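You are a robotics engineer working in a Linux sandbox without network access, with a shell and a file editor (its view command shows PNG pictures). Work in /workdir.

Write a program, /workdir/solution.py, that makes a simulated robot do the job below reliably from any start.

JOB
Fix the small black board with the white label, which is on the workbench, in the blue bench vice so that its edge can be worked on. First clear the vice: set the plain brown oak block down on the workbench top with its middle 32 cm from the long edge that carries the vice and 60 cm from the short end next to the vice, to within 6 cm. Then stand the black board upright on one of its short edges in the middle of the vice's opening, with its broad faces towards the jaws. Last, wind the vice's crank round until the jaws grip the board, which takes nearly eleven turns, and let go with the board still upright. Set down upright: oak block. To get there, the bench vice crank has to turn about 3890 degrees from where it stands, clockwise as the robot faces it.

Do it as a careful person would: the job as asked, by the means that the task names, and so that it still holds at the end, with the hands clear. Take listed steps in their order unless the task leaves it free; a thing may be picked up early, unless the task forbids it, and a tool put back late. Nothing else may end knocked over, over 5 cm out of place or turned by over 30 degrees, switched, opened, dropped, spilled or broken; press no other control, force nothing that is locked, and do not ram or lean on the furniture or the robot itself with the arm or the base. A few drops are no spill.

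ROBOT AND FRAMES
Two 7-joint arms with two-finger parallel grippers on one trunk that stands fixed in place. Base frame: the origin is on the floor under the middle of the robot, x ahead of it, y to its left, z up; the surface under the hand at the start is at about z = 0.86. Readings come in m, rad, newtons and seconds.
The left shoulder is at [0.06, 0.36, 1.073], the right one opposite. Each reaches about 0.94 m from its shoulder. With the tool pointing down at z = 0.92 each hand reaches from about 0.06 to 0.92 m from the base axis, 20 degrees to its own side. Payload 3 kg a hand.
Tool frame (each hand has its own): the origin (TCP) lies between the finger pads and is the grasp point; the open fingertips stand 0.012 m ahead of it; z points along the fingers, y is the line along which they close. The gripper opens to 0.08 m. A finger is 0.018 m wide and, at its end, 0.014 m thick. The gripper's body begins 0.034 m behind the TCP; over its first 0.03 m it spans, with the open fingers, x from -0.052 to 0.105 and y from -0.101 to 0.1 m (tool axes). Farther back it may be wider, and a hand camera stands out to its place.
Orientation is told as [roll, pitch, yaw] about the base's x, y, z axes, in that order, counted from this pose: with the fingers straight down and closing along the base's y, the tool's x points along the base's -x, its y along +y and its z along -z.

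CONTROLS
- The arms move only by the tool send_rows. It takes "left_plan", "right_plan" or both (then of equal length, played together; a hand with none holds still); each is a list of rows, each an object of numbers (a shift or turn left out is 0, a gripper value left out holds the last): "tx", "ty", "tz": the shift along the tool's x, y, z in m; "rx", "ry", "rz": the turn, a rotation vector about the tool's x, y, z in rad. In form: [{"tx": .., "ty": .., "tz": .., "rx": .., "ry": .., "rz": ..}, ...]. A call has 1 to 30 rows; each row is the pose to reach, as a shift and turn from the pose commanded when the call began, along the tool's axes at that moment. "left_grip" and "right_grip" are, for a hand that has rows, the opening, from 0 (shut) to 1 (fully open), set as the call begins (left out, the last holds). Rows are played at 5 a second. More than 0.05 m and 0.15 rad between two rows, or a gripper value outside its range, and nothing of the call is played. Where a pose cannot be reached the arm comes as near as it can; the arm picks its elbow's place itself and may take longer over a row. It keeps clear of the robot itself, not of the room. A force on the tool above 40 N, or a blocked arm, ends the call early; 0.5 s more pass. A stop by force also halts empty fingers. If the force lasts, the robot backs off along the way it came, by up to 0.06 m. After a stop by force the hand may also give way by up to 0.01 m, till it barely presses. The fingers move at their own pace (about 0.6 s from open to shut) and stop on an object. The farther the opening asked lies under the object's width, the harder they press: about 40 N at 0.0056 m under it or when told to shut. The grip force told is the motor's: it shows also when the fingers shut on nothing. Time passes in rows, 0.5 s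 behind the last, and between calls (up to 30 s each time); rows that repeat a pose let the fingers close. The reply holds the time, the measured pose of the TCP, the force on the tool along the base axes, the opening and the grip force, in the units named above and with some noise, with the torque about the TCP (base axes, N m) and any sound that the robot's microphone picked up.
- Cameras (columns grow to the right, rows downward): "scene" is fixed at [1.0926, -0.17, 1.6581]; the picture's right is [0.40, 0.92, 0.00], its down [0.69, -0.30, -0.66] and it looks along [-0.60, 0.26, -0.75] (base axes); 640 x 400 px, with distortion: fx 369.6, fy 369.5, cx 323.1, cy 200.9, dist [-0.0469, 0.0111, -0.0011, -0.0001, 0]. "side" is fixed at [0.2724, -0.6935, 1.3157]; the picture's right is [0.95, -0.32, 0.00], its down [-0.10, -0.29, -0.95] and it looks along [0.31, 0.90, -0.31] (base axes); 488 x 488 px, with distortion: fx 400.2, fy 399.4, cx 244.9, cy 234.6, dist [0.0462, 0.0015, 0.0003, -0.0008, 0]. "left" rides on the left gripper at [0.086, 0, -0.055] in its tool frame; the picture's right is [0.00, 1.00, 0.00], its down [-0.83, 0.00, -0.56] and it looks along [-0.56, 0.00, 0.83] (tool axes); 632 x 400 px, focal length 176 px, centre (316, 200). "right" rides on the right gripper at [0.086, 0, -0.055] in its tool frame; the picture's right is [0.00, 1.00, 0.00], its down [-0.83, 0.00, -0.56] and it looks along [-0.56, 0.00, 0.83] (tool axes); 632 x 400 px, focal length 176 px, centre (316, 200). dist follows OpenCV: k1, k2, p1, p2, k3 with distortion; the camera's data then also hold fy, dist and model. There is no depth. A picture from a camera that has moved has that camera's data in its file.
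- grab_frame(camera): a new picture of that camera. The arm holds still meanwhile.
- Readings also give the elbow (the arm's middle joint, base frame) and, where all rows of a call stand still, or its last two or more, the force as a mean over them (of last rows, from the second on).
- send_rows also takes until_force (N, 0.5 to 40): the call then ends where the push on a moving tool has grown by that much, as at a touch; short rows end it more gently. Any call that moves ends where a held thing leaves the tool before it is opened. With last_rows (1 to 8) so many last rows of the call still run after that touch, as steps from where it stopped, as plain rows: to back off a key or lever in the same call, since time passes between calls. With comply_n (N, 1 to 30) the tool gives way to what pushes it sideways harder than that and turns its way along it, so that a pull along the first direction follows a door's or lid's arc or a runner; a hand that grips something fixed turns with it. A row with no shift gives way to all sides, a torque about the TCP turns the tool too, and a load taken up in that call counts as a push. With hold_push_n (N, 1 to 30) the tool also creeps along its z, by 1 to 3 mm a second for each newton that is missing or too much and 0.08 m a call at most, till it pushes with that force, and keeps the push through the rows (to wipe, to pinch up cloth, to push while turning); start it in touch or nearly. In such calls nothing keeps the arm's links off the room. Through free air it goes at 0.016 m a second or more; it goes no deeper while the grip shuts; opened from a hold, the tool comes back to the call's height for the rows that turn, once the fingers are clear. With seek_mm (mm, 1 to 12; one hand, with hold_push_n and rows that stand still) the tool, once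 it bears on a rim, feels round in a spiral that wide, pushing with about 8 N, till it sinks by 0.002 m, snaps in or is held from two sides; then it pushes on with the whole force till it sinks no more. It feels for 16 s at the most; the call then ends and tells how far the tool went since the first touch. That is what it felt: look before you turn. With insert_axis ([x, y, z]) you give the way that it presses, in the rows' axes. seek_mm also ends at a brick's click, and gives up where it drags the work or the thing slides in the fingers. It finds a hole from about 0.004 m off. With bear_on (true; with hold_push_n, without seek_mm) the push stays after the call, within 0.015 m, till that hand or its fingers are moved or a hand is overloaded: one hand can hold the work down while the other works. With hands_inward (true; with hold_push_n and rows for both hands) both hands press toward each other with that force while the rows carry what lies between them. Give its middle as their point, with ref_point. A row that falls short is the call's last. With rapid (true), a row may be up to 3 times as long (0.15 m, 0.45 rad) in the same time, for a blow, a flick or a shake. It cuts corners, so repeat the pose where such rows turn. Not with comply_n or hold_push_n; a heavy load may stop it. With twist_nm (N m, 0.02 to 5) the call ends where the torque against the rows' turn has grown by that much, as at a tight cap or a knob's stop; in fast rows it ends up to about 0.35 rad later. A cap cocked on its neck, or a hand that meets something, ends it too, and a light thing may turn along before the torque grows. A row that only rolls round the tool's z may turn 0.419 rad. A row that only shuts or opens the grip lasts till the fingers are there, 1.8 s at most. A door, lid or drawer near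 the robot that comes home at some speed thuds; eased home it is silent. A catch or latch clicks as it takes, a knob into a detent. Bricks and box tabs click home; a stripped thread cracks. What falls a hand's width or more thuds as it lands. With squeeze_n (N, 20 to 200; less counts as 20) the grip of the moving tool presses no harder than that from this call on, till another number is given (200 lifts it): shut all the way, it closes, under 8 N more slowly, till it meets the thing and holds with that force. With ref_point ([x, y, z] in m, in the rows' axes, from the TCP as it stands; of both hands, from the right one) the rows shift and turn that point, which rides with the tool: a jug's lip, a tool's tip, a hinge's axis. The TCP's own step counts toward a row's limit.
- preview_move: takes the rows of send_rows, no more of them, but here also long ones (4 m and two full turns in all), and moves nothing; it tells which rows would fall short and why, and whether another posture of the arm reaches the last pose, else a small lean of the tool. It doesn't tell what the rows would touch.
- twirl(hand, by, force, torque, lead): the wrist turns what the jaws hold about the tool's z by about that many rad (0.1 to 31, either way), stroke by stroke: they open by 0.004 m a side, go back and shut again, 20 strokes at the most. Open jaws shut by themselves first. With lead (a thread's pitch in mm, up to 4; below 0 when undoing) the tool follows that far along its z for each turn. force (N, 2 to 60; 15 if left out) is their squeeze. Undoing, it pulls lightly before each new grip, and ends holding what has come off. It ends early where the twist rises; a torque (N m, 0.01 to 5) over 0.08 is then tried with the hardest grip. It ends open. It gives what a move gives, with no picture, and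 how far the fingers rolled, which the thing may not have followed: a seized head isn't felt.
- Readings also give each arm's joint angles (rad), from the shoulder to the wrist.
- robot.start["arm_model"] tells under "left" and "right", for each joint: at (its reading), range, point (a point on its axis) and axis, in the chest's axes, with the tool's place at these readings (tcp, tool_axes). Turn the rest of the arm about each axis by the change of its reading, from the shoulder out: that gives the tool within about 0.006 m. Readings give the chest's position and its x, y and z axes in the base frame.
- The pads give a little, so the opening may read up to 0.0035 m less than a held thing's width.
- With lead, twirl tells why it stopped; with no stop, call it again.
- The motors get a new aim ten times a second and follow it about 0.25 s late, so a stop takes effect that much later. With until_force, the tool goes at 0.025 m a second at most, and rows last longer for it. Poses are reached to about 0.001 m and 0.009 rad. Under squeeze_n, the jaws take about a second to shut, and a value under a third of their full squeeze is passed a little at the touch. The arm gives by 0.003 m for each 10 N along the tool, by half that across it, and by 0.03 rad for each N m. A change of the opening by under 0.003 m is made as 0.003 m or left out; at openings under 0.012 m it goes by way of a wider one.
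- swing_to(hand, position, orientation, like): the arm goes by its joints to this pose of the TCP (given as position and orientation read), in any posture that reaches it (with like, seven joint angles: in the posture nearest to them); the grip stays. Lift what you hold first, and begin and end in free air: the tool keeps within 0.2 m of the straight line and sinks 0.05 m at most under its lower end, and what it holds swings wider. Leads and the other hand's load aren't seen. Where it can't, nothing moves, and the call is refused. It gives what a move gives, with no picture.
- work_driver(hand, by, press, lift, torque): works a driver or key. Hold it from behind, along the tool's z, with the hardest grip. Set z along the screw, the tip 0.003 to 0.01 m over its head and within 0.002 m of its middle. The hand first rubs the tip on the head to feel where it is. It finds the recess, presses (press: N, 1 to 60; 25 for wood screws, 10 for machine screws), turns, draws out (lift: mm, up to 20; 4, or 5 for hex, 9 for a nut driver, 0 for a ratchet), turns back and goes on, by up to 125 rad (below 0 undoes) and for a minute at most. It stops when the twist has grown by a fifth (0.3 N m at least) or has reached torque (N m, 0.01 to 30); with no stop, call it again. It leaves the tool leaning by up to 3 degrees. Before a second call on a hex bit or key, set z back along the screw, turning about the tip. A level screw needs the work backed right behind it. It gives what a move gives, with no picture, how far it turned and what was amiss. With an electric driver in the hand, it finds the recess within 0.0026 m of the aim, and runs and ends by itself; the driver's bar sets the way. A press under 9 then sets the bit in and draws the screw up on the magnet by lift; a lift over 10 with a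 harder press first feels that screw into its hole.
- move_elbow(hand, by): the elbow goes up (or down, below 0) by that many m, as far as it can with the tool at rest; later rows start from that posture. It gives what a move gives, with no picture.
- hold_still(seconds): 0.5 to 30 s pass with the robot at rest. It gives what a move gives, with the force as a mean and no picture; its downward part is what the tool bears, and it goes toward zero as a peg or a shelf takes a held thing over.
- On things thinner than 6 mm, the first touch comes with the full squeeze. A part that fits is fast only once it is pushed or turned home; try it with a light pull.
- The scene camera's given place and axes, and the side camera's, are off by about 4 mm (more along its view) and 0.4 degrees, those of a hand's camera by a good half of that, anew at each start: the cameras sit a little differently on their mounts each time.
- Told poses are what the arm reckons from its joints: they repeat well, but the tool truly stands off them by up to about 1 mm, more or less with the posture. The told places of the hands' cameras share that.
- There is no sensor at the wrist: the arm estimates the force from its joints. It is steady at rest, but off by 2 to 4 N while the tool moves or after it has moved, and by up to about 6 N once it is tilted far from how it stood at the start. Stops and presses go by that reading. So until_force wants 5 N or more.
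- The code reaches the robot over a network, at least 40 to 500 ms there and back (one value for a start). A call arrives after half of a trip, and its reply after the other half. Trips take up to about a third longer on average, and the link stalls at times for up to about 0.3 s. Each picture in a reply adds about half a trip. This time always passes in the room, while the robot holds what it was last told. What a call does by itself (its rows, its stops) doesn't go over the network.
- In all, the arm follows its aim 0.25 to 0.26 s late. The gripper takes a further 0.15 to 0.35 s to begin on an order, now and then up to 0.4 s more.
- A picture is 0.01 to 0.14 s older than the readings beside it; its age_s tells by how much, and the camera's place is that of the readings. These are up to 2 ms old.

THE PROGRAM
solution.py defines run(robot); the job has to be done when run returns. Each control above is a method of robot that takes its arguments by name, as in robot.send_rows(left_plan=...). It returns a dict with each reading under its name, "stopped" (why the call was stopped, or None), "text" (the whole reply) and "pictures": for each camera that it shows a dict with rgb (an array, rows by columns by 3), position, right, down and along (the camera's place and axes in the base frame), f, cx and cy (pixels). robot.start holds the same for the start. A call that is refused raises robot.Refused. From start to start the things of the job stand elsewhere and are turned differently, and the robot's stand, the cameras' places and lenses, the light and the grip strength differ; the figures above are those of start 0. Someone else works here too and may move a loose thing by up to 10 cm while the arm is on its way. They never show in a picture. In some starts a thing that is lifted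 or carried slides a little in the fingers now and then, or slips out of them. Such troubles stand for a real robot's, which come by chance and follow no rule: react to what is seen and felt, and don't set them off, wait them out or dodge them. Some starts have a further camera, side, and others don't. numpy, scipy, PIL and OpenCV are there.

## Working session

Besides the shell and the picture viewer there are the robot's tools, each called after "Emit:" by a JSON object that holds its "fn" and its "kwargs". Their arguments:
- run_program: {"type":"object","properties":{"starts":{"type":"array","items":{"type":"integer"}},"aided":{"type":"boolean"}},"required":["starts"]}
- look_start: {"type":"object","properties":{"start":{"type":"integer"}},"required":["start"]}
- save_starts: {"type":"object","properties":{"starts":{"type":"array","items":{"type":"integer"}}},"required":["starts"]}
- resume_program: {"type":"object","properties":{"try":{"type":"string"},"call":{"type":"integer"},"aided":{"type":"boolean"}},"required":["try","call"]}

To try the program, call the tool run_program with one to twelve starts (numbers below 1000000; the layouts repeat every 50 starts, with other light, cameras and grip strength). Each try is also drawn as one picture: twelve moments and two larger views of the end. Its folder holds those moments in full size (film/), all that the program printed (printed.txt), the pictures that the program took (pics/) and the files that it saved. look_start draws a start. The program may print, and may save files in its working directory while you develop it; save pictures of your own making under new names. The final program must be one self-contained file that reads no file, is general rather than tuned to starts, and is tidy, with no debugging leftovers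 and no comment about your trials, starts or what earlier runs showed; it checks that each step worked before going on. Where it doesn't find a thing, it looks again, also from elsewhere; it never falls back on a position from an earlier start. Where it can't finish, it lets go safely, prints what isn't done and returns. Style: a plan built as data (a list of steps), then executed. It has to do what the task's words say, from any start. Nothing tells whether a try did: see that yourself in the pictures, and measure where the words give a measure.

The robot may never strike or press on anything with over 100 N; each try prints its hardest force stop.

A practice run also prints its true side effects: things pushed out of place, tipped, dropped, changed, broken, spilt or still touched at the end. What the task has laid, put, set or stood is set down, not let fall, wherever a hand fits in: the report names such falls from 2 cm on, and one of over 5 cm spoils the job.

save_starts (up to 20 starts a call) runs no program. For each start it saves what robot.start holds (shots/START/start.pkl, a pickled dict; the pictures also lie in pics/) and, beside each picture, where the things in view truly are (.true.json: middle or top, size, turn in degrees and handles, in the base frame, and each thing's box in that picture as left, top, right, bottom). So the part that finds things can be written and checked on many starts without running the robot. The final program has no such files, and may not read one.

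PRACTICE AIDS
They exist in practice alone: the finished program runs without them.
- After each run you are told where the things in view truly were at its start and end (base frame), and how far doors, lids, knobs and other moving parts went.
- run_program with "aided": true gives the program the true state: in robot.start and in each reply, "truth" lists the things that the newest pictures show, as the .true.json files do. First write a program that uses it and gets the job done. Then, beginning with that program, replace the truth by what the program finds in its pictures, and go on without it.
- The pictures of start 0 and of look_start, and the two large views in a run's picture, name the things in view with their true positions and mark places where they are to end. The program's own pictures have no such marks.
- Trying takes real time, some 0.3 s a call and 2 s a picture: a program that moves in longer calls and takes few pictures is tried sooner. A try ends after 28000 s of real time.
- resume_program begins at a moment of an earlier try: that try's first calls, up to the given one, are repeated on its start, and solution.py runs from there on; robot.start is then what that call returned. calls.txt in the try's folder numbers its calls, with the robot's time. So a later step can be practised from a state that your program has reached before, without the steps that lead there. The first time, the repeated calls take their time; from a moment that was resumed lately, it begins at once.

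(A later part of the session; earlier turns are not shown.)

```bash
cd /workdir; cat dev/parts/10_head.py dev/parts/20_model.py dev/parts/30_kin.py dev/parts/40_robot.py
```

```text
"""Clear a bench vice, stand the black board in it and wind it shut.

Poses are 4 x 4 matrices in the robot's base frame, lengths are metres and angles radians.
The vice's frame lies on the bench top under the middle of the open jaws: x runs along the
screw away from the crank and z points up. The frame of a loose thing lies in its middle,
with x along its length.
"""
import heapq
from collections import defaultdict, namedtuple
from contextlib import suppress
from itertools import chain, count, product

import cv2
import numpy as np
from scipy import ndimage
from scipy.spatial.transform import Rotation

DEG = np.pi / 180
X, Y, Z = np.eye(3)
HANDS = ("left", "right")


class Trouble(Exception):
    """A step did not go as planned; the message says what was seen or felt."""


# ---------------------------------------------------------------- geometry

def shift(x=0.0, y=0.0, z=0.0):
    pose = np.eye(4)
    pose[:3, 3] = x, y, z
    return pose


def turn(axis, angle=1.0):
    pose = np.eye(4)
    pose[:3, :3] = Rotation.from_rotvec(np.multiply(axis, angle)).as_matrix()
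    return pose


def lean(tilt):
    """The tool with its camera towards -x and its fingers down, leaning towards +x by tilt."""
    return turn(Y, np.pi - tilt)


def inverse(pose):
    return np.linalg.inv(pose)


def apply(pose, points):
    """Points (n, 3) carried by one pose, or by each of a stack of poses."""
    return np.asarray(points) @ np.swapaxes(pose[..., :3, :3], -1, -2) + pose[..., None, :3, 3]


def place(pose):
    return pose[..., :3, 3]


def heading(direction):
    return np.arctan2(direction[1], direction[0])


def wrap(angle):
    return (angle + np.pi) % (2 * np.pi) - np.pi


def tool_angles(pose):
    """The tool's roll, pitch and yaw as the robot tells them."""
    return Rotation.from_matrix((pose @ lean(0))[:3, :3]).as_euler("xyz")


def tool_pose(position, angles):
    return shift(*position) @ turn(Rotation.from_euler("xyz", angles).as_rotvec()) @ lean(0)


def rotation_vector(pose):
    return Rotation.from_matrix(pose[..., :3, :3]).as_rotvec()


def apart(a, b):
    """Distance and angle between two poses, or between two stacks of poses."""
    return np.linalg.norm(place(a) - place(b), axis=-1), np.linalg.norm(rotation_vector(inverse(a) @ b), axis=-1)


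def blend(a, b, number):
    """So many poses on the straight way from a (left out) to b."""
    twist = rotation_vector(inverse(a) @ b)
    poses = np.array([a] * number)
    for pose, part in zip(poses, np.arange(1, number + 1) / number):
        pose[..., :3, :3] = a[..., :3, :3] @ Rotation.from_rotvec(part * twist).as_matrix()
        pose[..., :3, 3] += part * (place(b) - place(a))
    return poses


def densify(keys, step, twist):
    """The way through the key poses, without the first, in steps no longer than given."""
    legs = []
    for a, b in zip(keys, keys[1:]):
        distance, angle = apart(a, b)
        legs.append(blend(a, b, int(max(1, np.ceil(distance / step), np.ceil(angle / twist)))))
    return np.concatenate(legs)


def grid(*axes):
    return np.array(list(product(*axes)), float)


def ball_gaps(centres, radii, other_centres, other_radii):
    """The least gap between two sets of balls, for each of a stack of such sets."""
    distances = np.linalg.norm(centres[:, :, None] - other_centres[:, None], axis=-1)
    return (distances - radii[:, None] - other_radii).min((1, 2))


class Box(namedtuple("Box", "pose half")):
    """A box given by the pose of its middle and its half sizes."""

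    @classmethod
    def spanning(cls, x, y, z):
        low, high = np.transpose([x, y, z])
        return cls(shift(*(low + high) / 2), (high - low) / 2)

    def at(self, pose):
        return self._replace(pose=pose @ self.pose)

    def grown(self, margin):
        return self._replace(half=self.half + margin)

    def corners(self):
        return apply(self.pose, grid(*[(-1, 1)] * 3) * self.half)

    def distance(self, points):
        beyond = np.abs((points - place(self.pose)) @ self.pose[:3, :3]) - self.half
        return np.linalg.norm(np.maximum(beyond, 0), axis=-1) + np.minimum(beyond.max(-1), 0)


# ---------------------------------------------------------------- the job's figures

OAK_FROM_EDGE, OAK_FROM_END, OAK_TOLERANCE = 0.32, 0.60, 0.045
WIND_ANGLE, STROKE, TIGHTENING_FORCE = 3890 * DEG, 60 * DEG, 22.0
MOST_ACTIONS, MOST_SETBACKS = 60, 3

# ---------------------------------------------------------------- the things

BENCH_HEIGHT, BENCH_DEPTH, CLUTTER_HEIGHT = 0.86, 0.62, 0.06
BOARD = Box(np.eye(4), np.array([0.050, 0.035, 0.008]))
OAK = Box(np.eye(4), np.array([0.050, 0.0225, 0.030]))
THINGS = {"oak block": OAK, "black board": BOARD}
LOAD_RADIUS, GRAIN_DARKNESS = 0.077, 0.005

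# The half turns that leave a box looking the same, and its ways to rest: on its base, its end and its side.
SYMMETRIES = [np.eye(4), turn(Z, np.pi), turn(X, np.pi), turn(Y, np.pi)]
LIES = [np.eye(4), turn(Y, -90 * DEG), turn(X, 90 * DEG)]
BASE, END, SIDE = LIES
OTHER_END, OTHER_SIDE, TOP = END @ SYMMETRIES[1], SIDE @ SYMMETRIES[1], SYMMETRIES[2]

VICE = {
    "foot": Box.spanning((-0.040, 0.135), (-0.079, 0.079), (0.0, 0.012)),
    "body": Box.spanning((-0.021, 0.129), (-0.034, 0.034), (0.012, 0.064)),
    "fixed jaw": Box.spanning((0.046, 0.072), (-0.058, 0.058), (0.069, 0.120)),
    "fixed liner": Box.spanning((0.0405, 0.046), (-0.058, 0.058), (0.080, 0.120)),
    "anvil": Box.spanning((0.074, 0.120), (-0.028, 0.028), (0.065, 0.105)),
    "moving jaw": Box.spanning((-0.073, -0.045), (-0.057, 0.057), (0.074, 0.120)),
    "moving liner": Box.spanning((-0.045, -0.0405), (-0.058, 0.058), (0.080, 0.120)),
    "nut": Box.spanning((-0.078, -0.045), (-0.031, 0.031), (0.020, 0.070)),
    "slide": Box.spanning((-0.112, 0.041), (-0.024, 0.024), (0.055, 0.070)),
    "end plate": Box.spanning((-0.128, -0.112), (-0.029, 0.029), (0.014, 0.072)),
}
BLUE_PARTS = ("foot", "fixed jaw", "anvil", "moving jaw", "end plate")
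MOVING_PARTS = ("moving jaw", "moving liner", "nut")
SLIDE_TOP, JAW_TOP, HALF_OPENING, SCREW_LEAD = 0.070, 0.120, 0.0405, 0.006

# The crank's frame lies on the screw's axis, under the middle of the open jaws, and turns with it.
CRANK_HEIGHT, CRANK_RADIUS, CRANK_GRIP_X, HANDLE_WIDTH = 0.040, 0.070, -0.191, 0.020
CRANK = {
    "crank bar": Box.spanning((-0.148, -0.141), (-0.080, 0.009), (-0.006, 0.006)),
    "crank handle": Box.spanning((-0.214, -0.150), (-0.0783, -0.0617), (-0.0083, 0.0083)),
}
CRANK_SWEEP = Box.spanning((-0.156, -0.131), (-0.082, 0.082), (-0.042, 0.122))

# Places on the bench, counted from its long edge and from its short end.
SEARCH_PLACES = [(0.29, 0.43), (0.32, 0.18), (0.29, 0.65), (0.10, 0.48), (0.07, 0.10)]
SEARCH_RADIUS = 0.36
WORK_PLACES = grid(np.arange(0.11, 0.45, 0.045), np.arange(0.08, 0.64, 0.05))
NEAR_EDGE = (WORK_PLACES < 0.175).any(1)

# ---------------------------------------------------------------- the robot

FULL_OPENING, SLIDE_OPENING, CRANK_OPENING = 0.08, 0.032, 0.036
FINGER_LENGTH, ROWS_PER_CALL, ROW_TURN, TOUCH_FORCE = 0.030, 24, 0.13, 6.0
AMPLE_GAP, LEAST_GAP, STEEPEST_SLANT, HANDY_REACH = 0.03, 0.006, 62 * DEG, 0.56
HOME = np.array([0.0, -0.3, 0.0, 2.1, 0.0, 1.3, 0.0])
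PARKED = np.array([-1.1, -0.3, 0.0, 2.1, 0.0, 1.3, -0.8])
PEDESTAL = Box.spanning((-0.20, 0.17), (-0.50, 0.50), (0.0, 0.745))
BASE_BALLS, INNER_BALLS = 5, 10

# In the tool's frame: the camera and a line of sight clear of the fingers, the hand's body, the
# open pads, and balls (x, y, z, radius) that cover the hand, its camera and the last link.
HAND_CAMERA, CLEAR_SIGHT = np.array([0.086, 0, -0.055]), np.array([-0.407, 0, 0.914])
PALM = Box.spanning((-0.05, 0.03), (-0.11, 0.11), (-0.10, -0.034))
PADS = [Box.spanning(x, sorted(np.multiply(side, y)), z) for side in (-1, 1)
        for x, y, z in (((-0.009, 0.0075), (0.040, 0.0497), (-0.0046, 0.0109)),
                        ((-0.0025, 0.0035), (0.0377, 0.040), (0.001, 0.008)))]
HAND_BALLS = np.array(
    [(0, y, z, r) for y in (-0.08, -0.04, 0, 0.04, 0.08) for z, r in ((-0.056, 0.026), (-0.098, 0.032))]
    + [(-0.036, y, -0.064, 0.023) for y in (-0.012, 0.012)]
    + [(0.094, y, -0.068, 0.021) for y in (-0.010, 0.010)]
    + [(0.055, 0, -0.086, 0.014), (0, 0, -0.145, 0.05), (0, 0, -0.2, 0.052), (0, 0, -0.245, 0.05)]
    + [(0, y, -0.128, 0.034) for y in (-0.065, 0.065)])

# From where a hand's camera looks at a point: distance, side (against the vice's x) and the tool's slant.
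VIEWPOINTS = [(0.34, 0.0, -15 * DEG), (0.27, 60 * DEG, 5 * DEG), (0.27, -60 * DEG, 5 * DEG)]

# How well an outline has to fit a picture, and what its hidden part counts for.
SURE_FIT, FAIR_FIT, LEAST_FIT, HIDDEN_FIT = 0.62, 0.48, 0.4, 0.3


# ---------------------------------------------------------------- kinematics and clearance

class Chain:
    """One arm's kinematics, worked for many postures (n, 7) at once."""

    def __init__(self, model, chest, side):
        self.side = side
        self.zero = np.array(model["at"])
        self.low, self.high = np.array(model["range"]).T
        self.low[[3, 5]] = 0.55, 0.0  # the elbow and the wrist never quite straighten
        self.points = apply(chest, model["point"])
        self.axes = np.array(model["axis"]) @ chest[:3, :3].T
        self.axes /= np.linalg.norm(self.axes, axis=1, keepdims=True)
        self.skews = np.cross(np.eye(3), self.axes[:, None])
        tool_axes = Rotation.from_matrix(np.transpose(model["tool_axes"]))
        self.tool = chest @ shift(*model["tcp"]) @ turn(tool_axes.as_rotvec())

    def forward(self, joints):
        """The tool's poses, and a point on each joint's axis with that axis."""
        link = np.tile(np.eye(4), (len(joints), 1, 1))
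        points, axes = [], []
        for point, axis, skew, angle in zip(self.points, self.axes, self.skews, (joints - self.zero).T):
            points.append(link[:, :3, :3] @ point + place(link))
            axes.append(link[:, :3, :3] @ axis)
            sine, cosine = np.sin(angle)[:, None, None], np.cos(angle)[:, None, None]
            link[:, :3, :3] = link[:, :3, :3] @ (np.eye(3) + sine * skew + (1 - cosine) * (skew @ skew))
            link[:, :3, 3] = points[-1] - link[:, :3, :3] @ point
        return link @ self.tool, np.stack(points, 1), np.stack(axes, 1)

    def solve(self, goals, joints, rounds, margin=0.0):
        """Least joint motion towards the goal poses; gives the postures and what they fall short by."""
        for left in range(rounds, -1, -1):
            tool, points, axes = self.forward(joints)
            twist = rotation_vector(goals[:, :3, :3] @ tool[:, :3, :3].transpose(0, 2, 1))
            error = np.hstack([place(goals) - place(tool), 0.3 * twist])
            if not left:
                return joints, np.linalg.norm(error, axis=1)
            effect = np.concatenate([np.cross(axes, place(tool)[:, None] - points), 0.3 * axes], 2)
            normal = effect.transpose(0, 2, 1) @ effect + 1e-4 * np.eye(6)
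            change = (effect @ np.linalg.solve(normal, error[..., None]))[..., 0]
            change /= np.maximum(1, np.abs(change).max(1, keepdims=True) / 0.5)
            joints = np.clip(joints + change, self.low + margin, self.high - margin)

    def seeds(self, goals):
        """Elbow-up postures (n, k, 7) to solve from, with the elbow and the wrist turned variously."""
        offset = place(goals) - self.points[0]
        bearing = np.arctan2(offset[:, 1], offset[:, 0]) * self.axes[0, 2]
        postures = np.array([(-swivel, 0.5, 1.2 * swivel, 1.7, 0, 1.2, roll)
                             for swivel in (-0.6, 0, 0.6) for roll in (-2.6, -0.8, 1.0)])
        return postures + bearing[:, None, None] * np.eye(7)[0]

    def balls(self, joints):
        """Centres (n, k, 3) and radii (k) of balls that cover the hand and forearm, then the upper arm."""
        tool, points, axes = self.forward(joints)
        shoulder, elbow, wrist = points[:, 0], points[:, 3], points[:, 5]
        back = axes[:, 4] * np.sign(((elbow - wrist) * axes[:, 4]).sum(1, keepdims=True))
        strut = -self.side * axes[:, 5]
        forearm = [(0, 0.082, 0.052), (0, 0.03, 0.055), (0, -0.015, 0.055), (0.07, 0.09, 0.035),
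                   (0.14, 0.075, 0.04), (0.2, 0.02, 0.06), (0.28, 0, 0.062), (0.36, 0, 0.065)]
        parts = [(wrist + along * back + aside * strut, radius) for along, aside, radius in forearm]
        parts += [(elbow + aside * axes[:, 3], 0.068) for aside in (-0.05, 0.05)]
        parts += [((shoulder + points[:, 2]) / 2, 0.07)]
        parts += [(shoulder + aside * axes[:, 1], 0.07) for aside in (-0.06, 0.06)]
        parts += [(shoulder - depth * Z, 0.075) for depth in (0.1, 0.2, 0.28)]
        centres = np.concatenate([apply(tool, HAND_BALLS[:, :3]), np.stack([c for c, _ in parts], 1)], 1)
        return centres, np.append(HAND_BALLS[:, 3], [radius for _, radius in parts])




# ---------------------------------------------------------------- the arms

class Arm:
    """One arm's readings and motions. Both arms share one dict of the newest readings."""

    def __init__(self, robot, readings, name):
        self.robot, self.readings, self.name = robot, readings, name
        chest_axes = Rotation.from_matrix(np.transpose(readings["chest axes"]))
        chest = shift(*readings["chest position"]) @ turn(chest_axes.as_rotvec())
        self.chain = Chain(readings["arm_model"][name], chest, 1 if name == "left" else -1)
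        self.aim = self.pose

    def read(self, key):
        return np.array(self.readings[f"{self.name}_{key}"])

    @property
    def pose(self):
        return tool_pose(self.read("position"), self.read("orientation"))

    @property
    def joints(self):
        return self.read("joint angles")

    @property
    def opening(self):
        return float(self.read("grip_width"))

    def boxes(self):
        """Boxes round what the hand's camera sees of the hand."""
        inner, outer = self.opening / 2 - 0.003, self.opening / 2 + 0.022
        fingers = [Box.spanning((-0.013, 0.013), span, (-0.04, 0.013)) for span in ((inner, outer), (-outer, -inner))]
        return [box.at(self.pose) for box in (PALM, *fingers)]

    def call(self, control, **arguments):
        reply = getattr(self.robot, control)(**arguments)
        self.readings.update(reply)
        return reply

    def play(self, poses, opening=None, **options):
        """Pass through the poses, one a row. Gives the reason for an early stop, else None."""
        if opening is not None:
            options[f"{self.name}_grip"] = opening / FULL_OPENING
        for first in range(0, len(poses), ROWS_PER_CALL):
            part = np.array(poses[first:first + ROWS_PER_CALL])
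            steps = inverse(self.aim) @ part
            rows = [dict(zip(("tx", "ty", "tz", "rx", "ry", "rz"), row))
                    for row in np.hstack([place(steps), rotation_vector(steps)]).tolist()]
            stopped = self.call("send_rows", **{f"{self.name}_plan": rows}, **options)["stopped"]
            self.aim = self.pose if stopped else part[-1]
            if stopped:
                return stopped
        return None

    def move(self, *keys, step=0.03, **options):
        """Go in straight lines through the key poses, and insist on arriving."""
        stopped = self.play(densify([self.aim, *keys], step, ROW_TURN), **options)
        if not stopped and apart(self.pose, self.aim)[0] > 0.0015:
            self.aim = self.pose
            stopped = self.play(densify([self.aim, keys[-1]], step, ROW_TURN))
        distance, angle = apart(self.pose, keys[-1])
        if stopped or distance > 0.005 or angle > 0.05:
            self.aim = self.pose
            raise Trouble(f"the {self.name} arm ended {distance * 1000:.0f} mm short ({stopped or 'no stop'})")

    def touch(self, goal, force=TOUCH_FORCE, step=0.003):
        """Creep towards the goal pose; tells whether the tool met something on the way."""
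        return self.play(densify([self.aim, goal], step, ROW_TURN), until_force=force) is not None

    def grip(self, opening, **options):
        self.play([self.aim] * 4, opening, **options)

    def swing(self, posture, goal):
        try:
            stopped = self.call("swing_to", hand=self.name, position=place(goal).tolist(),
                                orientation=tool_angles(goal).tolist(), like=posture.tolist())["stopped"]
        except self.robot.Refused as refusal:
            stopped = str(refusal)
        self.aim = self.pose
        if stopped:
            raise Trouble(f"the {self.name} arm could not swing over ({stopped})")
```

```bash
cd /workdir; cat dev/parts/50_plan.py dev/parts/55_routes.py
```

```text
# ---------------------------------------------------------------- choosing arm, posture and route

Choice = namedtuple("Choice", "keys detail cost opening")
Route = namedtuple("Route", "arm posture keys detail score opening")


def finger_balls(opening):
    return np.array([(0, side * (opening / 2 + out), z, radius) for side in (-1, 1)
                     for out, z, radius in ((0.007, 0.003, 0.010), (0.012, -0.018, 0.012))])


class Planner:
    """Knows what stands in the room, and picks routes that suit the joints and keep clear."""

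    def __init__(self, arms):
        self.arms = arms
        self.boxes = {"pedestal": PEDESTAL}
        self.tickets, self.failed_keys = count(), []

    def other(self, arm):
        return self.arms[arm is self.arms[0]]

    def gaps(self, centres, radii, ignore):
        """The least gap to the room, for each of a stack of sets of balls."""
        return np.min([(box.distance(centres) - radii).min(1)
                       for name, box in self.boxes.items() if name not in ignore], 0)

    def finger_gaps(self, tools, opening, ignore):
        """The same for the fingers at some poses; they may pass low over the bench and the vice."""
        balls = finger_balls(opening)
        centres, least = apply(tools, balls[:, :3]), np.inf
        for name, box in self.boxes.items():
            if name not in ignore:
                gaps, raised = (box.distance(centres + rise * Z) - balls[:, 3] for rise in (0, 0.01))
                over = (name in (*VICE, "bench")) & (gaps > 0.002) & (raised > gaps + 0.009)
                least = np.minimum(least, np.where(over, np.inf, gaps).min(1))
        return least

    def hand_gap(self, tool, opening, ignore):
        return min(self.gaps(apply(tool[None], HAND_BALLS[:, :3]), HAND_BALLS[:, 3], ignore)[0],
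                   self.finger_gaps(tool[None], opening, ignore)[0])

    def clearance(self, arm, joints, other_joints, opening, ignore=()):
        """The least gap of an arm at each posture: to the other arm, to its own base and to the room."""
        centres, radii = arm.chain.balls(joints)
        moving, base = slice(0, -BASE_BALLS), slice(-BASE_BALLS, None)
        other_centres, other_radii = self.other(arm).chain.balls(other_joints[None])
        return np.min([ball_gaps(centres[:, moving], radii[moving], other_centres, other_radii),
                       ball_gaps(centres[:, :-INNER_BALLS], radii[:-INNER_BALLS], centres[:, base], radii[base]),
                       self.gaps(centres[:, moving], radii[moving], ignore),
                       self.finger_gaps(arm.chain.forward(joints)[0], opening, ignore)], 0)

    def routes(self, choices, ignore=(), floor=-np.inf):
        """Clear ways for an arm to follow the key poses of one of the choices, the best first."""
        if not choices:
            return
        keys = np.array([choice.keys for choice in choices]).swapaxes(0, 1)
        paths = [keys[:1]]
        for starts, ends in zip(keys, keys[1:]):
            distance, angle = apart(starts, ends)
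            paths.append(blend(starts, ends, round(max(1, distance.max() / 0.04, angle.max() / 0.2))))
        costs = np.array([choice.cost for choice in choices], float)
        for failed in self.failed_keys:
            distance, angle = apart(keys[1], failed)
            costs += 0.3 * ((distance < 0.008) & (angle < 8 * DEG))
        queue = [(costs[owner] - score, False, next(self.tickets), arm, track, choices[owner])
                 for arm in self.arms for owner, track, score in zip(*self.track(arm, np.concatenate(paths)))]
        heapq.heapify(queue)
        while queue and -queue[0][0] > floor:
            cost, checked, ticket, arm, track, choice = heapq.heappop(queue)
            if checked:
                yield Route(arm, track[0], choice.keys, choice.detail, -cost, choice.opening)
            elif (gap := self.clearance(arm, track, PARKED, choice.opening, ignore).min()) > LEAST_GAP:
                heapq.heappush(queue, (cost + 20 * max(0, AMPLE_GAP - gap), True, ticket, arm, track, choice))

    def best_route(self, *arguments, **options):
        return next(self.routes(*arguments, **options), None)

    @staticmethod
    def track(arm, paths):
        """Follows paths (steps, n, 4, 4) from several postures; scores those that get through."""
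        links = arm.chain
        seeds = np.concatenate([links.seeds(paths[0]), np.tile(arm.joints, (paths.shape[1], 1, 1))], 1)
        owners = np.repeat(np.arange(len(seeds)), seeds.shape[1])
        joints, miss = links.solve(paths[0, owners], seeds.reshape(-1, 7), 25, 0.2)
        tracks = joints[:, None]
        for goals in paths[1:]:
            owners, tracks = owners[miss < 0.001], tracks[miss < 0.001]
            if not len(owners):
                return owners, tracks, np.zeros(0)
            joints, miss = links.solve(goals[owners], tracks[:, -1], 3)
            tracks = np.concatenate([tracks, joints[:, None]], 1)
        margin = np.minimum(tracks - links.low, links.high - tracks).min((1, 2))
        stride = np.abs(np.diff(tracks, axis=1)).max((1, 2))
        oddness = np.abs(tracks - HOME)[..., [2, 4]].max(1).sum(1)
        scores = 1.5 * np.minimum(margin, 0.35) - np.maximum(stride, 0.25) - 0.06 * oddness
        scores -= 0.03 * np.abs(tracks[:, 0] - arm.joints).max(1)
        good = (miss < 0.001) & (margin > 0.06) & (stride < 0.6)
        return owners[good], tracks[good], scores[good]

    def way(self, arm, goal):
        """Postures to swing through on the way to the goal posture."""
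        start = arm.joints
        spread = np.random.default_rng(0).normal(size=(300, 7)) * np.linspace(0, 0.9, 300)[:, None]
        vias = np.clip((start + goal) / 2 + spread, arm.chain.low + 0.1, arm.chain.high - 0.1)
        lengths = np.linalg.norm(vias - start, axis=1) + np.linalg.norm(vias - goal, axis=1)
        part = np.linspace(0, 1, 15)[:, None]
        for via in vias[np.argsort(lengths)]:
            track = np.vstack([start + part * (via - start), via + part * (goal - via)])
            gaps = self.clearance(arm, track, self.other(arm).joints, FULL_OPENING)
            from_ends = np.minimum(np.abs(track - start).max(1), np.abs(track - goal).max(1))
            if (gaps > np.minimum(min(gaps[0], gaps[-1]) - 0.003 + 0.08 * from_ends, 0.05)).all():
                corners = [start, goal] if np.allclose(via, (start + goal) / 2) else [start, via, goal]
                return [posture for a, b in zip(corners, corners[1:])
                        for posture in np.linspace(a, b, 2 + int(np.abs((b - a)[:6]).max() / 0.9))[1:]]
        raise Trouble(f"no clear way was found for the {arm.name} arm")

    def is_hemmed_in(self, arm):
        tips = apply(arm.pose, finger_balls(FULL_OPENING)[:, :3])
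        return min(box.distance(tips).min() for box in self.boxes.values()) < 0.04

    def can_rise(self, box, ignore):
        """Whether a box can be lifted straight up."""
        corners = box.corners()[:, None] + np.arange(0.01, 0.1, 0.005)[:, None] * Z
        return self.free_radius(corners, ignore).min() > -0.004

    def free_radius(self, points, ignore):
        """How far points just over the bench are from all that stands on it."""
        return np.min([box.distance(points) for name, box in self.boxes.items() if name not in ("bench", *ignore)], 0)

    def room_for(self, box, ignore):
        outline = grid((-1, -0.5, 0, 0.5, 1), (-1, 0, 1), (-0.8,)) * box.half
        return self.free_radius(apply(box.pose, outline), ignore).min()

    def detours(self, start, goal, spots, ignore):
        """Points to pass through between two others, with both legs' lengths and the free radii along them."""
        vias, ends = np.vstack([(start + goal) / 2, spots]), np.array([start, goal])[:, None]
        legs = ends[:, None] + np.linspace(0, 1, 20)[:, None] * (vias - ends)[:, :, None]
        lengths = np.linalg.norm(vias - ends, axis=-1) + 0.005 * (np.arange(len(vias)) > 0)
        return vias, lengths, self.free_radius(legs, ignore)

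    def slides(self, start, spots, ignore):
        """Those spots to which the board can be slid, each with a point to pass through and the way's length."""
        wanted = np.linalg.norm(BOARD.half) + 0.012
        least = min(wanted, self.free_radius(start[None], ignore)[0] - 0.001)
        spots = spots[self.free_radius(spots, ignore) > wanted]
        for goal in spots:
            vias, lengths, radii = self.detours(start, goal, spots, ignore)
            free = (radii[0].min(1) > least) & (radii[1].min(1) > wanted - 0.004)
            if free.any():
                lengths = np.where(free, lengths.sum(0), np.inf)
                yield vias[lengths.argmin()], goal, lengths.min()

    def load_way(self, start, goal, spots, ignore):
        """Points for a load's middle: round other things where it can be, and as low as is clear of them."""
        start, goal = (np.array([*end[:2], spots[0, 2]]) for end in (start, goal))
        vias, lengths, radii = self.detours(start, goal, spots, ignore)
        best = (lengths * (1 + 3 * (radii < LOAD_RADIUS).mean(-1))).sum(0).argmin()
        marks = np.cumsum([0, *lengths[:, best] + 1e-6])
        points = np.transpose([np.interp(np.linspace(0, marks[-1], 10), marks, values)
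                               for values in np.transpose([start, vias[best], goal])])
        points[:, 2] = BENCH_HEIGHT
        heights = np.arange(LOAD_RADIUS, 0.3, 0.004)
        blocked = self.free_radius(points[:, None] + heights[:, None] * Z, ignore) < LOAD_RADIUS
        return points + ndimage.maximum_filter1d((blocked * heights).max(1, initial=LOAD_RADIUS), 3)[:, None] * Z


# ---------------------------------------------------------------- key poses of the motions

Carry = namedtuple("Carry", "hold goal way spin")


def up(pose, height):
    return shift(z=height) @ pose


def back(pose, distance):
    return pose @ shift(z=-distance)


def level(position, yaw):
    return shift(*position) @ turn(Z, yaw)


def placed(positions, turns):
    """All the poses that have one of the positions and one of the turns."""
    poses = np.repeat(np.array(turns)[:, None], len(positions), 1)
    poses[..., :3, 3] = positions
    return poses.reshape(-1, 4, 4)


def level_poses(positions, yaws):
    return placed(positions, [turn(Z, yaw) for yaw in yaws])


def yaw_of(pose):
    return heading(pose[:3, 0])


def above(pose, distance):
    """The tool raised as straight as its open fingers let it, with a thing between them."""
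    rise = pose[2, :3] * (1, 0, 1)
    return pose @ shift(*distance * rise / np.linalg.norm(rise))


def standing(vice):
    """The board upright in the middle of the open jaws."""
    return vice @ shift(z=SLIDE_TOP + BOARD.half[0]) @ END


def awkwardness(pose):
    """How nearly a resting box would have to be tipped to or from the robot, which is harder than sideways."""
    return abs(pose[:2, 2 if abs(pose[2, 0]) > 0.7 else 0] @ pose[:2, 3])


def middle_holds():
    """The tool in the oak block's frame, across its width from above."""
    return [end @ shift(z=0.008) @ lean(tilt) for end in SYMMETRIES[:2] for tilt in np.radians([-20, 0, 15, 30])]


def end_holds(box, rolls, tilts, flips=(0, 180), insets=(0.015,)):
    """The tool in a box's frame, near either end: across its y or, rolled, across its z, leaning over that end."""
    holds = []
    for end, roll, tilt, flip, inset in product(SYMMETRIES[:2], rolls, tilts, flips, insets):
        side = max(box.half[1 if roll % 180 else 2] - 0.012, 0.008) if abs(tilt) < 60 else 0
        holds.append(end @ turn(X, roll * DEG) @ shift(box.half[0] - inset, 0, side)
                     @ lean(-tilt * DEG) @ turn(Z, flip * DEG))
    return holds


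def width_in(hold, box):
    return 2 * np.abs(hold[:3, 1]) @ box.half


def opening_for(hold, box):
    return min(width_in(hold, box) + 0.026, FULL_OPENING)


def slant(tool):
    return np.arccos(np.clip(-tool[2, 2], -1, 1))


def points_down(tool, skew=0.3):
    """Whether the fingers point more or less down and close along a line that is nearly level."""
    return slant(tool) < STEEPEST_SLANT and abs(tool[2, 1]) < skew


def palm_is_clear(hold, box):
    return apply(inverse(hold), box.corners())[:, 2].min() > -FINGER_LENGTH


def top_of(box):
    """The middle of a box's uppermost face."""
    axis = np.abs(box.pose[2, :3]).argmax()
    return place(box.pose) + box.pose[:3, axis] * np.copysign(box.half[axis], box.pose[2, axis])


def carry_keys(start, hold, goal, way, spin):
    """Stand off, grasp, lift, follow the way while turning the load, set it down and draw away."""
    grasp, rest = start @ hold, goal @ hold
    first, last = tool_angles(grasp), tool_angles(rest)
    change = np.append((last - first)[:2], spin + wrap(last[2] - first[2] - spin))
    tools = [tool_pose(point, first + part * change) @ shift(*-place(inverse(hold)))
             for point, part in zip(way[1:-1], np.linspace(0, 1, len(way) - 1)[1:])]
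    lifted, over = up(grasp, way[0, 2] - start[2, 3]), up(rest, way[-1, 2] - goal[2, 3])
    return [above(grasp, 0.075), grasp, lifted, *tools, over, rest, above(back(rest, 0.035), 0.07)]


def carries(box, holds, goals, way, cost=lambda goal: 0.0):
    """Choices for taking a box along a way, with the hand pointing more or less down at both ends."""
    options = []
    for hold, (goal, extra) in product(holds, zip(goals, map(cost, goals))):
        grasp, rest = box.pose @ hold, goal @ hold
        if slant(grasp) < STEEPEST_SLANT and points_down(rest):
            spin = wrap(tool_angles(rest)[2] - tool_angles(grasp)[2])
            for spin in [spin, spin - np.copysign(2 * np.pi, spin)][:1 + (abs(spin) > 100 * DEG)]:
                carry, effort = Carry(hold, goal, way, spin), slant(grasp) + slant(rest) + abs(spin)
                keys = carry_keys(box.pose, *carry)
                options.append(Choice(keys, carry, extra + 0.04 * effort, opening_for(hold, box)))
    return options


def slide_keys(top, stations, facing, tilt, short):
    """Stand off, set the fingertips on a thing's top, take it through the stations and lift off."""
    tip = 0.012 * np.cos(tilt) + 0.009 * abs(np.sin(tilt))
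    hold = turn(Z, facing) @ shift(-short * np.sign(tilt), 0, tip) @ lean(tilt)
    keys = [up(station, top[2] - station[2, 3]) @ hold for station in (level(top, yaw_of(stations[0])), *stations)]
    return [back(keys[0], 0.07), *keys, up(keys[-1], 0.10)]


def slide_choices(top, stations, opening):
    return choices(lambda *detail: slide_keys(top, *detail), [stations], np.arange(18) * 20 * DEG,
                   np.radians([-45, -36, -27, -15, 0, 15, 25]), (0, 0.02)[:1 + (opening > 0)], opening=opening,
                   cost=lambda stations, facing, tilt, short: 0.2 * abs(tilt) + 3 * short)


def crank_pose(vice, phase):
    """The crank's frame; the phase grows clockwise as the robot sees it."""
    return vice @ shift(z=CRANK_HEIGHT) @ turn(X, phase)


def on_handle(vice, phase, roll, tilt, flip):
    """The tool across the crank's handle, rolled about the handle by an angle counted like the phase."""
    handle = crank_pose(vice, phase) @ shift(CRANK_GRIP_X, -CRANK_RADIUS)
    return handle @ turn(X, roll - phase) @ lean(tilt) @ turn(Z, flip)


def crank_keys(vice, phase, span, roll, tilt, flip):
    """Stand off, then one turn in strokes; the hand rolls with the handle and back between strokes."""
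    keys = [on_handle(vice, phase + (stroke + part) * span, roll + part * span, tilt, flip)
            for stroke in range(round(2 * np.pi / abs(span))) for part in (0, 0.5, 1)]
    return [back(keys[0], 0.06), *keys]


def view_keys(point, distance, facing, tilt):
    """The tool placed so that its camera has the point in the clear upper middle of its picture."""
    tool = level(point, facing) @ lean(tilt)
    return [tool @ shift(*-(HAND_CAMERA + distance * CLEAR_SIGHT))] * 2


def choices(build, *ranges, cost=lambda *detail: 0.0, opening=FULL_OPENING):
    return [Choice(build(*detail), detail, cost(*detail), opening) for detail in product(*ranges)]
```

```bash
cd /workdir; sed -n 1,330p dev/parts/70_job.py
```

```text
# ---------------------------------------------------------------- the job

Find = namedtuple("Find", "score pose view")


class Job:
    """What is known about the scene, and the actions that the plan is made of."""

    def __init__(self, robot):
        readings = dict(robot.start)
        self.arms = [Arm(robot, readings, name) for name in HANDS]
        self.planner = Planner(self.arms)
        self.poses, self.last_poses, self.doubts = dict.fromkeys(THINGS), {}, {}
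        self.sight = Sight(self.arms, self.poses)
        self.first_pictures = readings["pictures"]
        self.vice = self.screw = self.bench = self.oak_goal = self.route = None
        self.phase = self.first_phase = 0.0
        self.searched, self.laid, self.awkward_poses, self.slides_tried = set(), set(), [], 0
        self.tight = self.checked = self.parked = False

    # ------------------------------------------------------------ moving about

    def swing(self, arm, posture, goal=None):
        way = self.planner.way(arm, posture)
        poses = arm.chain.forward(np.array(way))[0]
        if goal is not None:
            poses[-1] = goal
        for posture, pose in zip(way, poses):
            arm.swing(posture, pose)

    def park(self, arm):
        if np.abs(arm.joints - PARKED).max() > 0.25:
            self.swing(arm, PARKED)

    def enter(self, route):
        """Bring the route's arm to its first key pose, with the other arm out of the way."""
        if route is None:
            raise Trouble("no arm has a clear way for this")
        self.route = route
        self.park(self.planner.other(route.arm))
        self.swing(route.arm, route.posture, route.keys[0])
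        if route.arm.opening < FULL_OPENING - 0.003:
            route.arm.grip(FULL_OPENING)
        return route.arm

    # ------------------------------------------------------------ looking

    def view(self, point, distance, side, slant):
        """Take a hand's camera to look at a point, as nearly as it can from a side and at a slant."""
        facing = yaw_of(self.vice) + side
        options = choices(lambda aside, tilt: view_keys(point, distance, facing + aside, slant + tilt),
                          np.radians([0, -25, 25, -45, 45, -90, 90]), np.radians([0, 20, 40]),
                          cost=lambda aside, tilt: 0.4 * abs(aside) + 0.5 * tilt)
        return self.sight.look(self.enter(self.planner.best_route(options)).name)

    @property
    def wound(self):
        return self.phase - self.first_phase

    @property
    def jaw_travel(self):
        return SCREW_LEAD * self.wound / (2 * np.pi)

    def note_vice(self, vice):
        self.vice = vice
        closed = vice @ shift(self.jaw_travel)
        parts = {name: box.at(closed if name in MOVING_PARTS else vice) for name, box in VICE.items()}
        self.sight.vice_boxes = list(parts.values())
        self.planner.boxes.update(parts)
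        self.planner.boxes.update({name: box.at(crank_pose(vice, self.phase)) for name, box in CRANK.items()})

    def note(self, thing, pose):
        self.poses[thing] = self.last_poses[thing] = pose
        self.planner.boxes[thing] = THINGS[thing].at(pose)

    def forget(self, thing):
        self.poses[thing] = None

    def map_clutter(self, view):
        known = self.sight.vice_boxes + [box.grown(0.005) for box in self.sight.thing_boxes()]
        view.hide_behind(known)
        self.bench.update(view, known)

    def sees(self, thing, view):
        """Whether a picture shows a loose thing where it should be; if so, its exact pose is noted."""
        pose = self.sight.check(thing, view)
        if pose is not None:
            self.note(thing, pose)
            self.map_clutter(view)
        return pose is not None

    def search(self, thing):
        """Look for a loose thing round its last place, then all over the bench; a sure find ends the search."""
        self.forget(thing)
        self.searched.add(thing)
        points, best = list(self.bench.points(SEARCH_PLACES)), Find(FAIR_FIT, None, None)
        if thing in self.last_poses:
            points.insert(0, np.minimum(place(self.last_poses[thing]), (np.inf, np.inf, BENCH_HEIGHT + 0.1)))
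        for point in points:
            best = max(best, self.look_round(thing, point), key=lambda find: find.score)
            if best.score > SURE_FIT:
                break
        if best.pose is None:
            raise Trouble(f"the {thing} is nowhere to be seen")
        self.note(thing, max(best.pose @ SYMMETRIES, key=lambda alike: alike[2, 2]))
        self.map_clutter(best.view)

    def look_round(self, thing, point):
        """What pictures from two sides of a point show of a thing; from three, if it is unclear or may be leaning."""
        views, find, best_score = [], Find(0.0, None, None), LEAST_FIT
        for viewpoint in VIEWPOINTS:
            with suppress(Trouble):
                views.append(self.view(point, *viewpoint))
                score, pose = self.sight.find(thing, views, self.vice, point)
                if len(views) > 1:
                    find = Find(score, pose, views[0])
                    if score > SURE_FIT and self.planner.room_for(THINGS[thing].at(pose), [thing, "clutter"]) > 0:
                        break
                if score > best_score:
                    best_score, point = score, place(pose)
        return find

    def verify(self, thing, *views):
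        """Make sure of a loose thing's pose: in the given pictures, else in new ones, else by a search."""
        point = place(self.poses[thing])
        new_views = (self.view(point, *viewpoint) for viewpoint in VIEWPOINTS[1:])
        with suppress(Trouble):
            if any(self.sees(thing, view) for view in chain(views, new_views)):
                return
        self.search(thing)

    def confirm(self, thing, arm):
        """Look again in case the thing has been moved; a search that finds it at the same place ends the doubt."""
        doubted = self.doubts.pop(thing, None)
        found_again = doubted is not None and np.linalg.norm(doubted - place(self.poses[thing])) < 0.008
        if not self.sees(thing, self.sight.look(arm.name)) and not found_again:
            self.doubts[thing] = place(self.poses[thing])
            self.forget(thing)
            raise Trouble(f"the {thing} does not show where it was")

    # ------------------------------------------------------------ holding things

    def box(self, thing):
        return THINGS[thing].at(self.poses[thing])

    def load_way(self, start, goal, ignore):
        """A way for a load that makes no detour by the bench's edge."""
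        return self.planner.load_way(start, goal, self.bench.points(WORK_PLACES[~NEAR_EDGE], 0.01), ignore)

    def free_holds(self, thing):
        """All kinds of holds on a thing in any attitude for which the hand has room, the roomiest first."""
        box, tilts = self.box(thing), (-20, 0, 20, 35, 45, 55, 70, 90)
        if not self.planner.can_rise(box, [thing]):
            return []
        holds = [hold for hold in end_holds(box, (0, 90, 180, 270), tilts, insets=(0.015, 0.03, 0.05))
                 if points_down(box.pose @ hold, 0.7) and palm_is_clear(hold, THINGS[thing])]
        gaps = np.array([self.planner.hand_gap(box.pose @ hold, opening_for(hold, box), [thing]) for hold in holds])
        return [holds[index] for index in np.argsort(-gaps) if gaps[index] > LEAST_GAP]

    def carry(self, thing, route):
        """Take a thing up, carry it along the route and set it down; if that fails, take it back."""
        arm, carry = self.enter(route), route.detail
        self.confirm(thing, arm)
        box = self.box(thing)
        _, grasp, *way, _, _ = carry_keys(box.pose, *carry)
        self.forget(thing)
        self.laid.discard(thing)
        self.take(arm, thing, grasp, route.opening, width_in(carry.hold, box))
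        hold, width = inverse(box.pose) @ arm.pose, arm.opening
        try:
            arm.move(way[0], step=0.015)
            arm.move(*way[1:], step=0.025)
            self.set_down(arm, thing, carry, hold)
        except Trouble:
            if arm.opening > width - 0.005:
                nearest = apart(np.array(way), arm.pose)[0].argmin()
                if not arm.play(densify([arm.aim, *way[nearest::-1]], 0.02, ROW_TURN)):
                    arm.touch(up(grasp, -0.02), step=0.005)
            self.note(thing, arm.pose @ inverse(hold))
            self.forget(thing)
            raise
        self.note(thing, carry.goal)
        self.laid.add(thing)
        arm.grip(route.opening)
        arm.move(up(arm.aim, 0.002), above(back(arm.aim, 0.035), 0.07), step=0.015)
        self.verify(thing, self.sight.look(arm.name))

    @staticmethod
    def take(arm, thing, grasp, opening, width):
        """Come down round a thing by feel and shut the fingers."""
        on_bench = grasp[2, 3] < BENCH_HEIGHT + 0.02
        arm.move(above(grasp, 0.065), opening=opening)
        met = arm.touch(above(grasp, 0.01), 10.0, 0.005) or arm.touch(above(grasp, -0.012 * on_bench))
        if met != on_bench or arm.pose[2, 3] > grasp[2, 3] + 0.008:
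            raise Trouble(f"the fingers did not come down freely round the {thing}")
        if on_bench:
            arm.move(up(arm.aim, 0.001))
        arm.grip(0.0)
        if abs(arm.opening - width) > 0.005:
            raise Trouble(f"the fingers shut to {arm.opening * 1000:.0f} mm instead of on the {thing}")

    def set_down(self, arm, thing, carry, hold):
        """Lower a load until it is felt to stand. The board topples easily, so its seat in the fingers is measured."""
        width, is_board = arm.opening, thing == "black board"
        for _ in range(3):
            hold = self.sight.held(arm, hold) if is_board else hold
            rest = carry.goal @ hold
            if self.planner.hand_gap(rest, width, [thing]) < 0:
                raise Trouble(f"the {thing} has slid too far in the fingers")
            arm.move(up(rest, carry.way[-1, 2] - carry.goal[2, 3]))
            touched = arm.touch(up(rest, 0.035), step=0.005) or arm.touch(up(rest, -0.02))
            if arm.opening < width - 0.005:
                raise Trouble(f"the {thing} slipped out")
            if touched and arm.pose[2, 3] < rest[2, 3] + (0.006 if is_board else 0.04):
                return
            arm.move(up(rest, carry.way[-1, 2] - carry.goal[2, 3]), step=0.015)
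        raise Trouble(f"the {thing} was not felt to stand at the right height")

    def let_go(self):
        """After trouble: open the fingers, draw away, and prefer another route next time."""
        if self.route:
            self.planner.failed_keys.append(self.route.keys[1])
        for arm in self.arms:
            arm.aim = arm.pose
            if arm.opening < 0.01:
                arm.play(densify([arm.aim, up(arm.aim, 0.04)], 0.015, ROW_TURN))
            if arm.opening < FULL_OPENING - 0.003:
                arm.grip(min(arm.opening + 0.03, FULL_OPENING))
            if self.planner.is_hemmed_in(arm):
                arm.play(densify([arm.aim, above(back(arm.aim, 0.01), 0.07)], 0.015, ROW_TURN))
            arm.aim = arm.pose

    def set_aside(self, thing, lies):
        """Take a thing to a free, handy place, to rest in the first of some lies that can be reached; else drag it."""
        box, spots, holds = self.box(thing), self.bench.points(WORK_PLACES, 0.01), self.free_holds(thing)
        self.awkward_poses.append(box.pose)

        def cost(goal):
            distance, angle = apart(np.array(self.awkward_poses), goal)
            return 0.5 * awkwardness(goal) + ((distance < 0.08) & (angle < 45 * DEG)).sum()

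        for lie in lies:
            fitting, options = [hold for hold in holds if points_down(lie @ hold)][:24], []
            for spot in self.handy_spots(thing, spots):
                middle = [*spot[:2], BENCH_HEIGHT + np.abs(lie[2, :3]) @ box.half]
                goals = level_poses([middle], np.radians(np.arange(0, 360, 60))) @ lie
                options += carries(box, fitting, goals, self.load_way(place(box.pose), spot, [thing]), cost)
            if route := self.planner.best_route(options, [thing]):
                return self.carry(thing, route)
        self.drag(thing, spots)

    def handy_spots(self, thing, spots):
        """Some spots with room round them, in easy reach, and away from where a thing could not be handled."""
        room = np.min([self.planner.free_radius(spots, [thing]),
                       *(other.distance(spots) / 1.5 for other in self.sight.thing_boxes(but=thing))], 0)
        reach = np.min([np.linalg.norm((spots - arm.chain.points[0])[:, :2], axis=1) for arm in self.arms], 0)
        failures = sum(np.linalg.norm(spots - place(pose), axis=1) < 0.08 for pose in self.awkward_poses)
        drawbacks = (np.abs(reach - HANDY_REACH) + 0.3 * np.linalg.norm(spots - spots.mean(0), axis=1)
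                     + 0.05 * (NEAR_EDGE + failures) - 4 * np.minimum(room, 0.10))
        return spots[np.argsort(drawbacks)[:12:3]]

    def drag(self, thing, spots):
        """Draw a thing that the fingers cannot get round towards the middle of the work places."""
        top = top_of(self.box(thing))
        ways = [way for way in self.planner.slides(np.array([*top[:2], spots[0, 2]]), spots, [thing]) if way[2] > 0.07]
        ways.sort(key=lambda way: way[2] + 1.5 * np.linalg.norm(way[1] - spots.mean(0)))
        options = [choice for via, goal, _ in ways[:12]
                   for choice in slide_choices(top, [shift(*via), shift(*goal)], 0.0)]
        if route := self.planner.best_route(options, [thing]):
            return self.slide(thing, route)
        self.forget(thing)
        raise Trouble(f"no arm has a clear way to the {thing}")

    def slide(self, thing, route):
        """Draw a thing over the bench with the fingertips."""
        arm = self.enter(route)
        self.confirm(thing, arm)
        _, contact, *stations, _ = slide_keys(top_of(self.box(thing)), *route.detail)
        self.forget(thing)
        arm.move(up(contact, 0.04), opening=route.opening)
        if not arm.touch(up(contact, -0.012)):
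            raise Trouble(f"the fingertips did not meet the {thing}")
        down = (-Z @ arm.aim[:3, :3]).tolist()
        stations = [up(station, arm.aim[2, 3] - contact[2, 3]) for station in stations]
        stopped = arm.play(densify([arm.aim, *stations], 0.01, 0.07), hold_push_n=8, insert_axis=down)
        arm.aim = arm.pose
        if stopped:
            raise Trouble(f"sliding the {thing} was stopped ({stopped})")
        self.note(thing, stations[-1] @ inverse(contact) @ self.last_poses[thing])
        self.forget(thing)
        arm.move(up(arm.aim, 0.10), step=0.02)
        self.search(thing)

    # ------------------------------------------------------------ the survey

    def survey(self):
        """Find the vice roughly in the first pictures, then measure it and the bench from close by."""
        views = {camera: self.sight.admit(camera, picture) for camera, picture in self.first_pictures.items()}
        self.first_pictures = {}
        if not views:
            for arm in self.arms:
                arm.play(densify([arm.aim, up(arm.aim, 0.02) @ turn(Z, 0.3)], 0.02, ROW_TURN))
            views = {camera: self.sight.look(camera) for camera in ("scene", *HANDS)}
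        vice = self.sight.find_vice(list(views.values()))
        if vice is None:
            raise Trouble("the vice does not show")
        self.note_vice(vice)
        self.planner.boxes["bench"] = Bench(vice, -0.1, 1.0).box
        self.note("oak block", vice @ shift(z=JAW_TOP + OAK.half[2]))
        view = self.view(place(vice @ shift(-0.02)), *VIEWPOINTS[0])
        vice = self.sight.measure_vice(view, vice)
        phases = np.radians(np.arange(-180, 180, 2))
        self.phase = self.first_phase = self.sight.crank_phase([view, *map(views.get, HANDS)], vice, phases)
        self.note_vice(vice)
        self.bench = self.sight.measure_bench(view, vice)
        self.planner.boxes.update(bench=self.bench.box, clutter=self.bench)
        self.note("oak block", vice @ shift(z=JAW_TOP + OAK.half[2]))
        self.search("black board")
        self.verify("oak block", view)
        for hand in HANDS:
            self.map_clutter(views[hand])
        self.oak_goal = self.bench.points([(OAK_FROM_EDGE, OAK_FROM_END)], OAK.half[2])[0]

    # ------------------------------------------------------------ the oak block

    def move_oak(self):
        if self.poses["oak block"] is None:
            self.search("oak block")
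```

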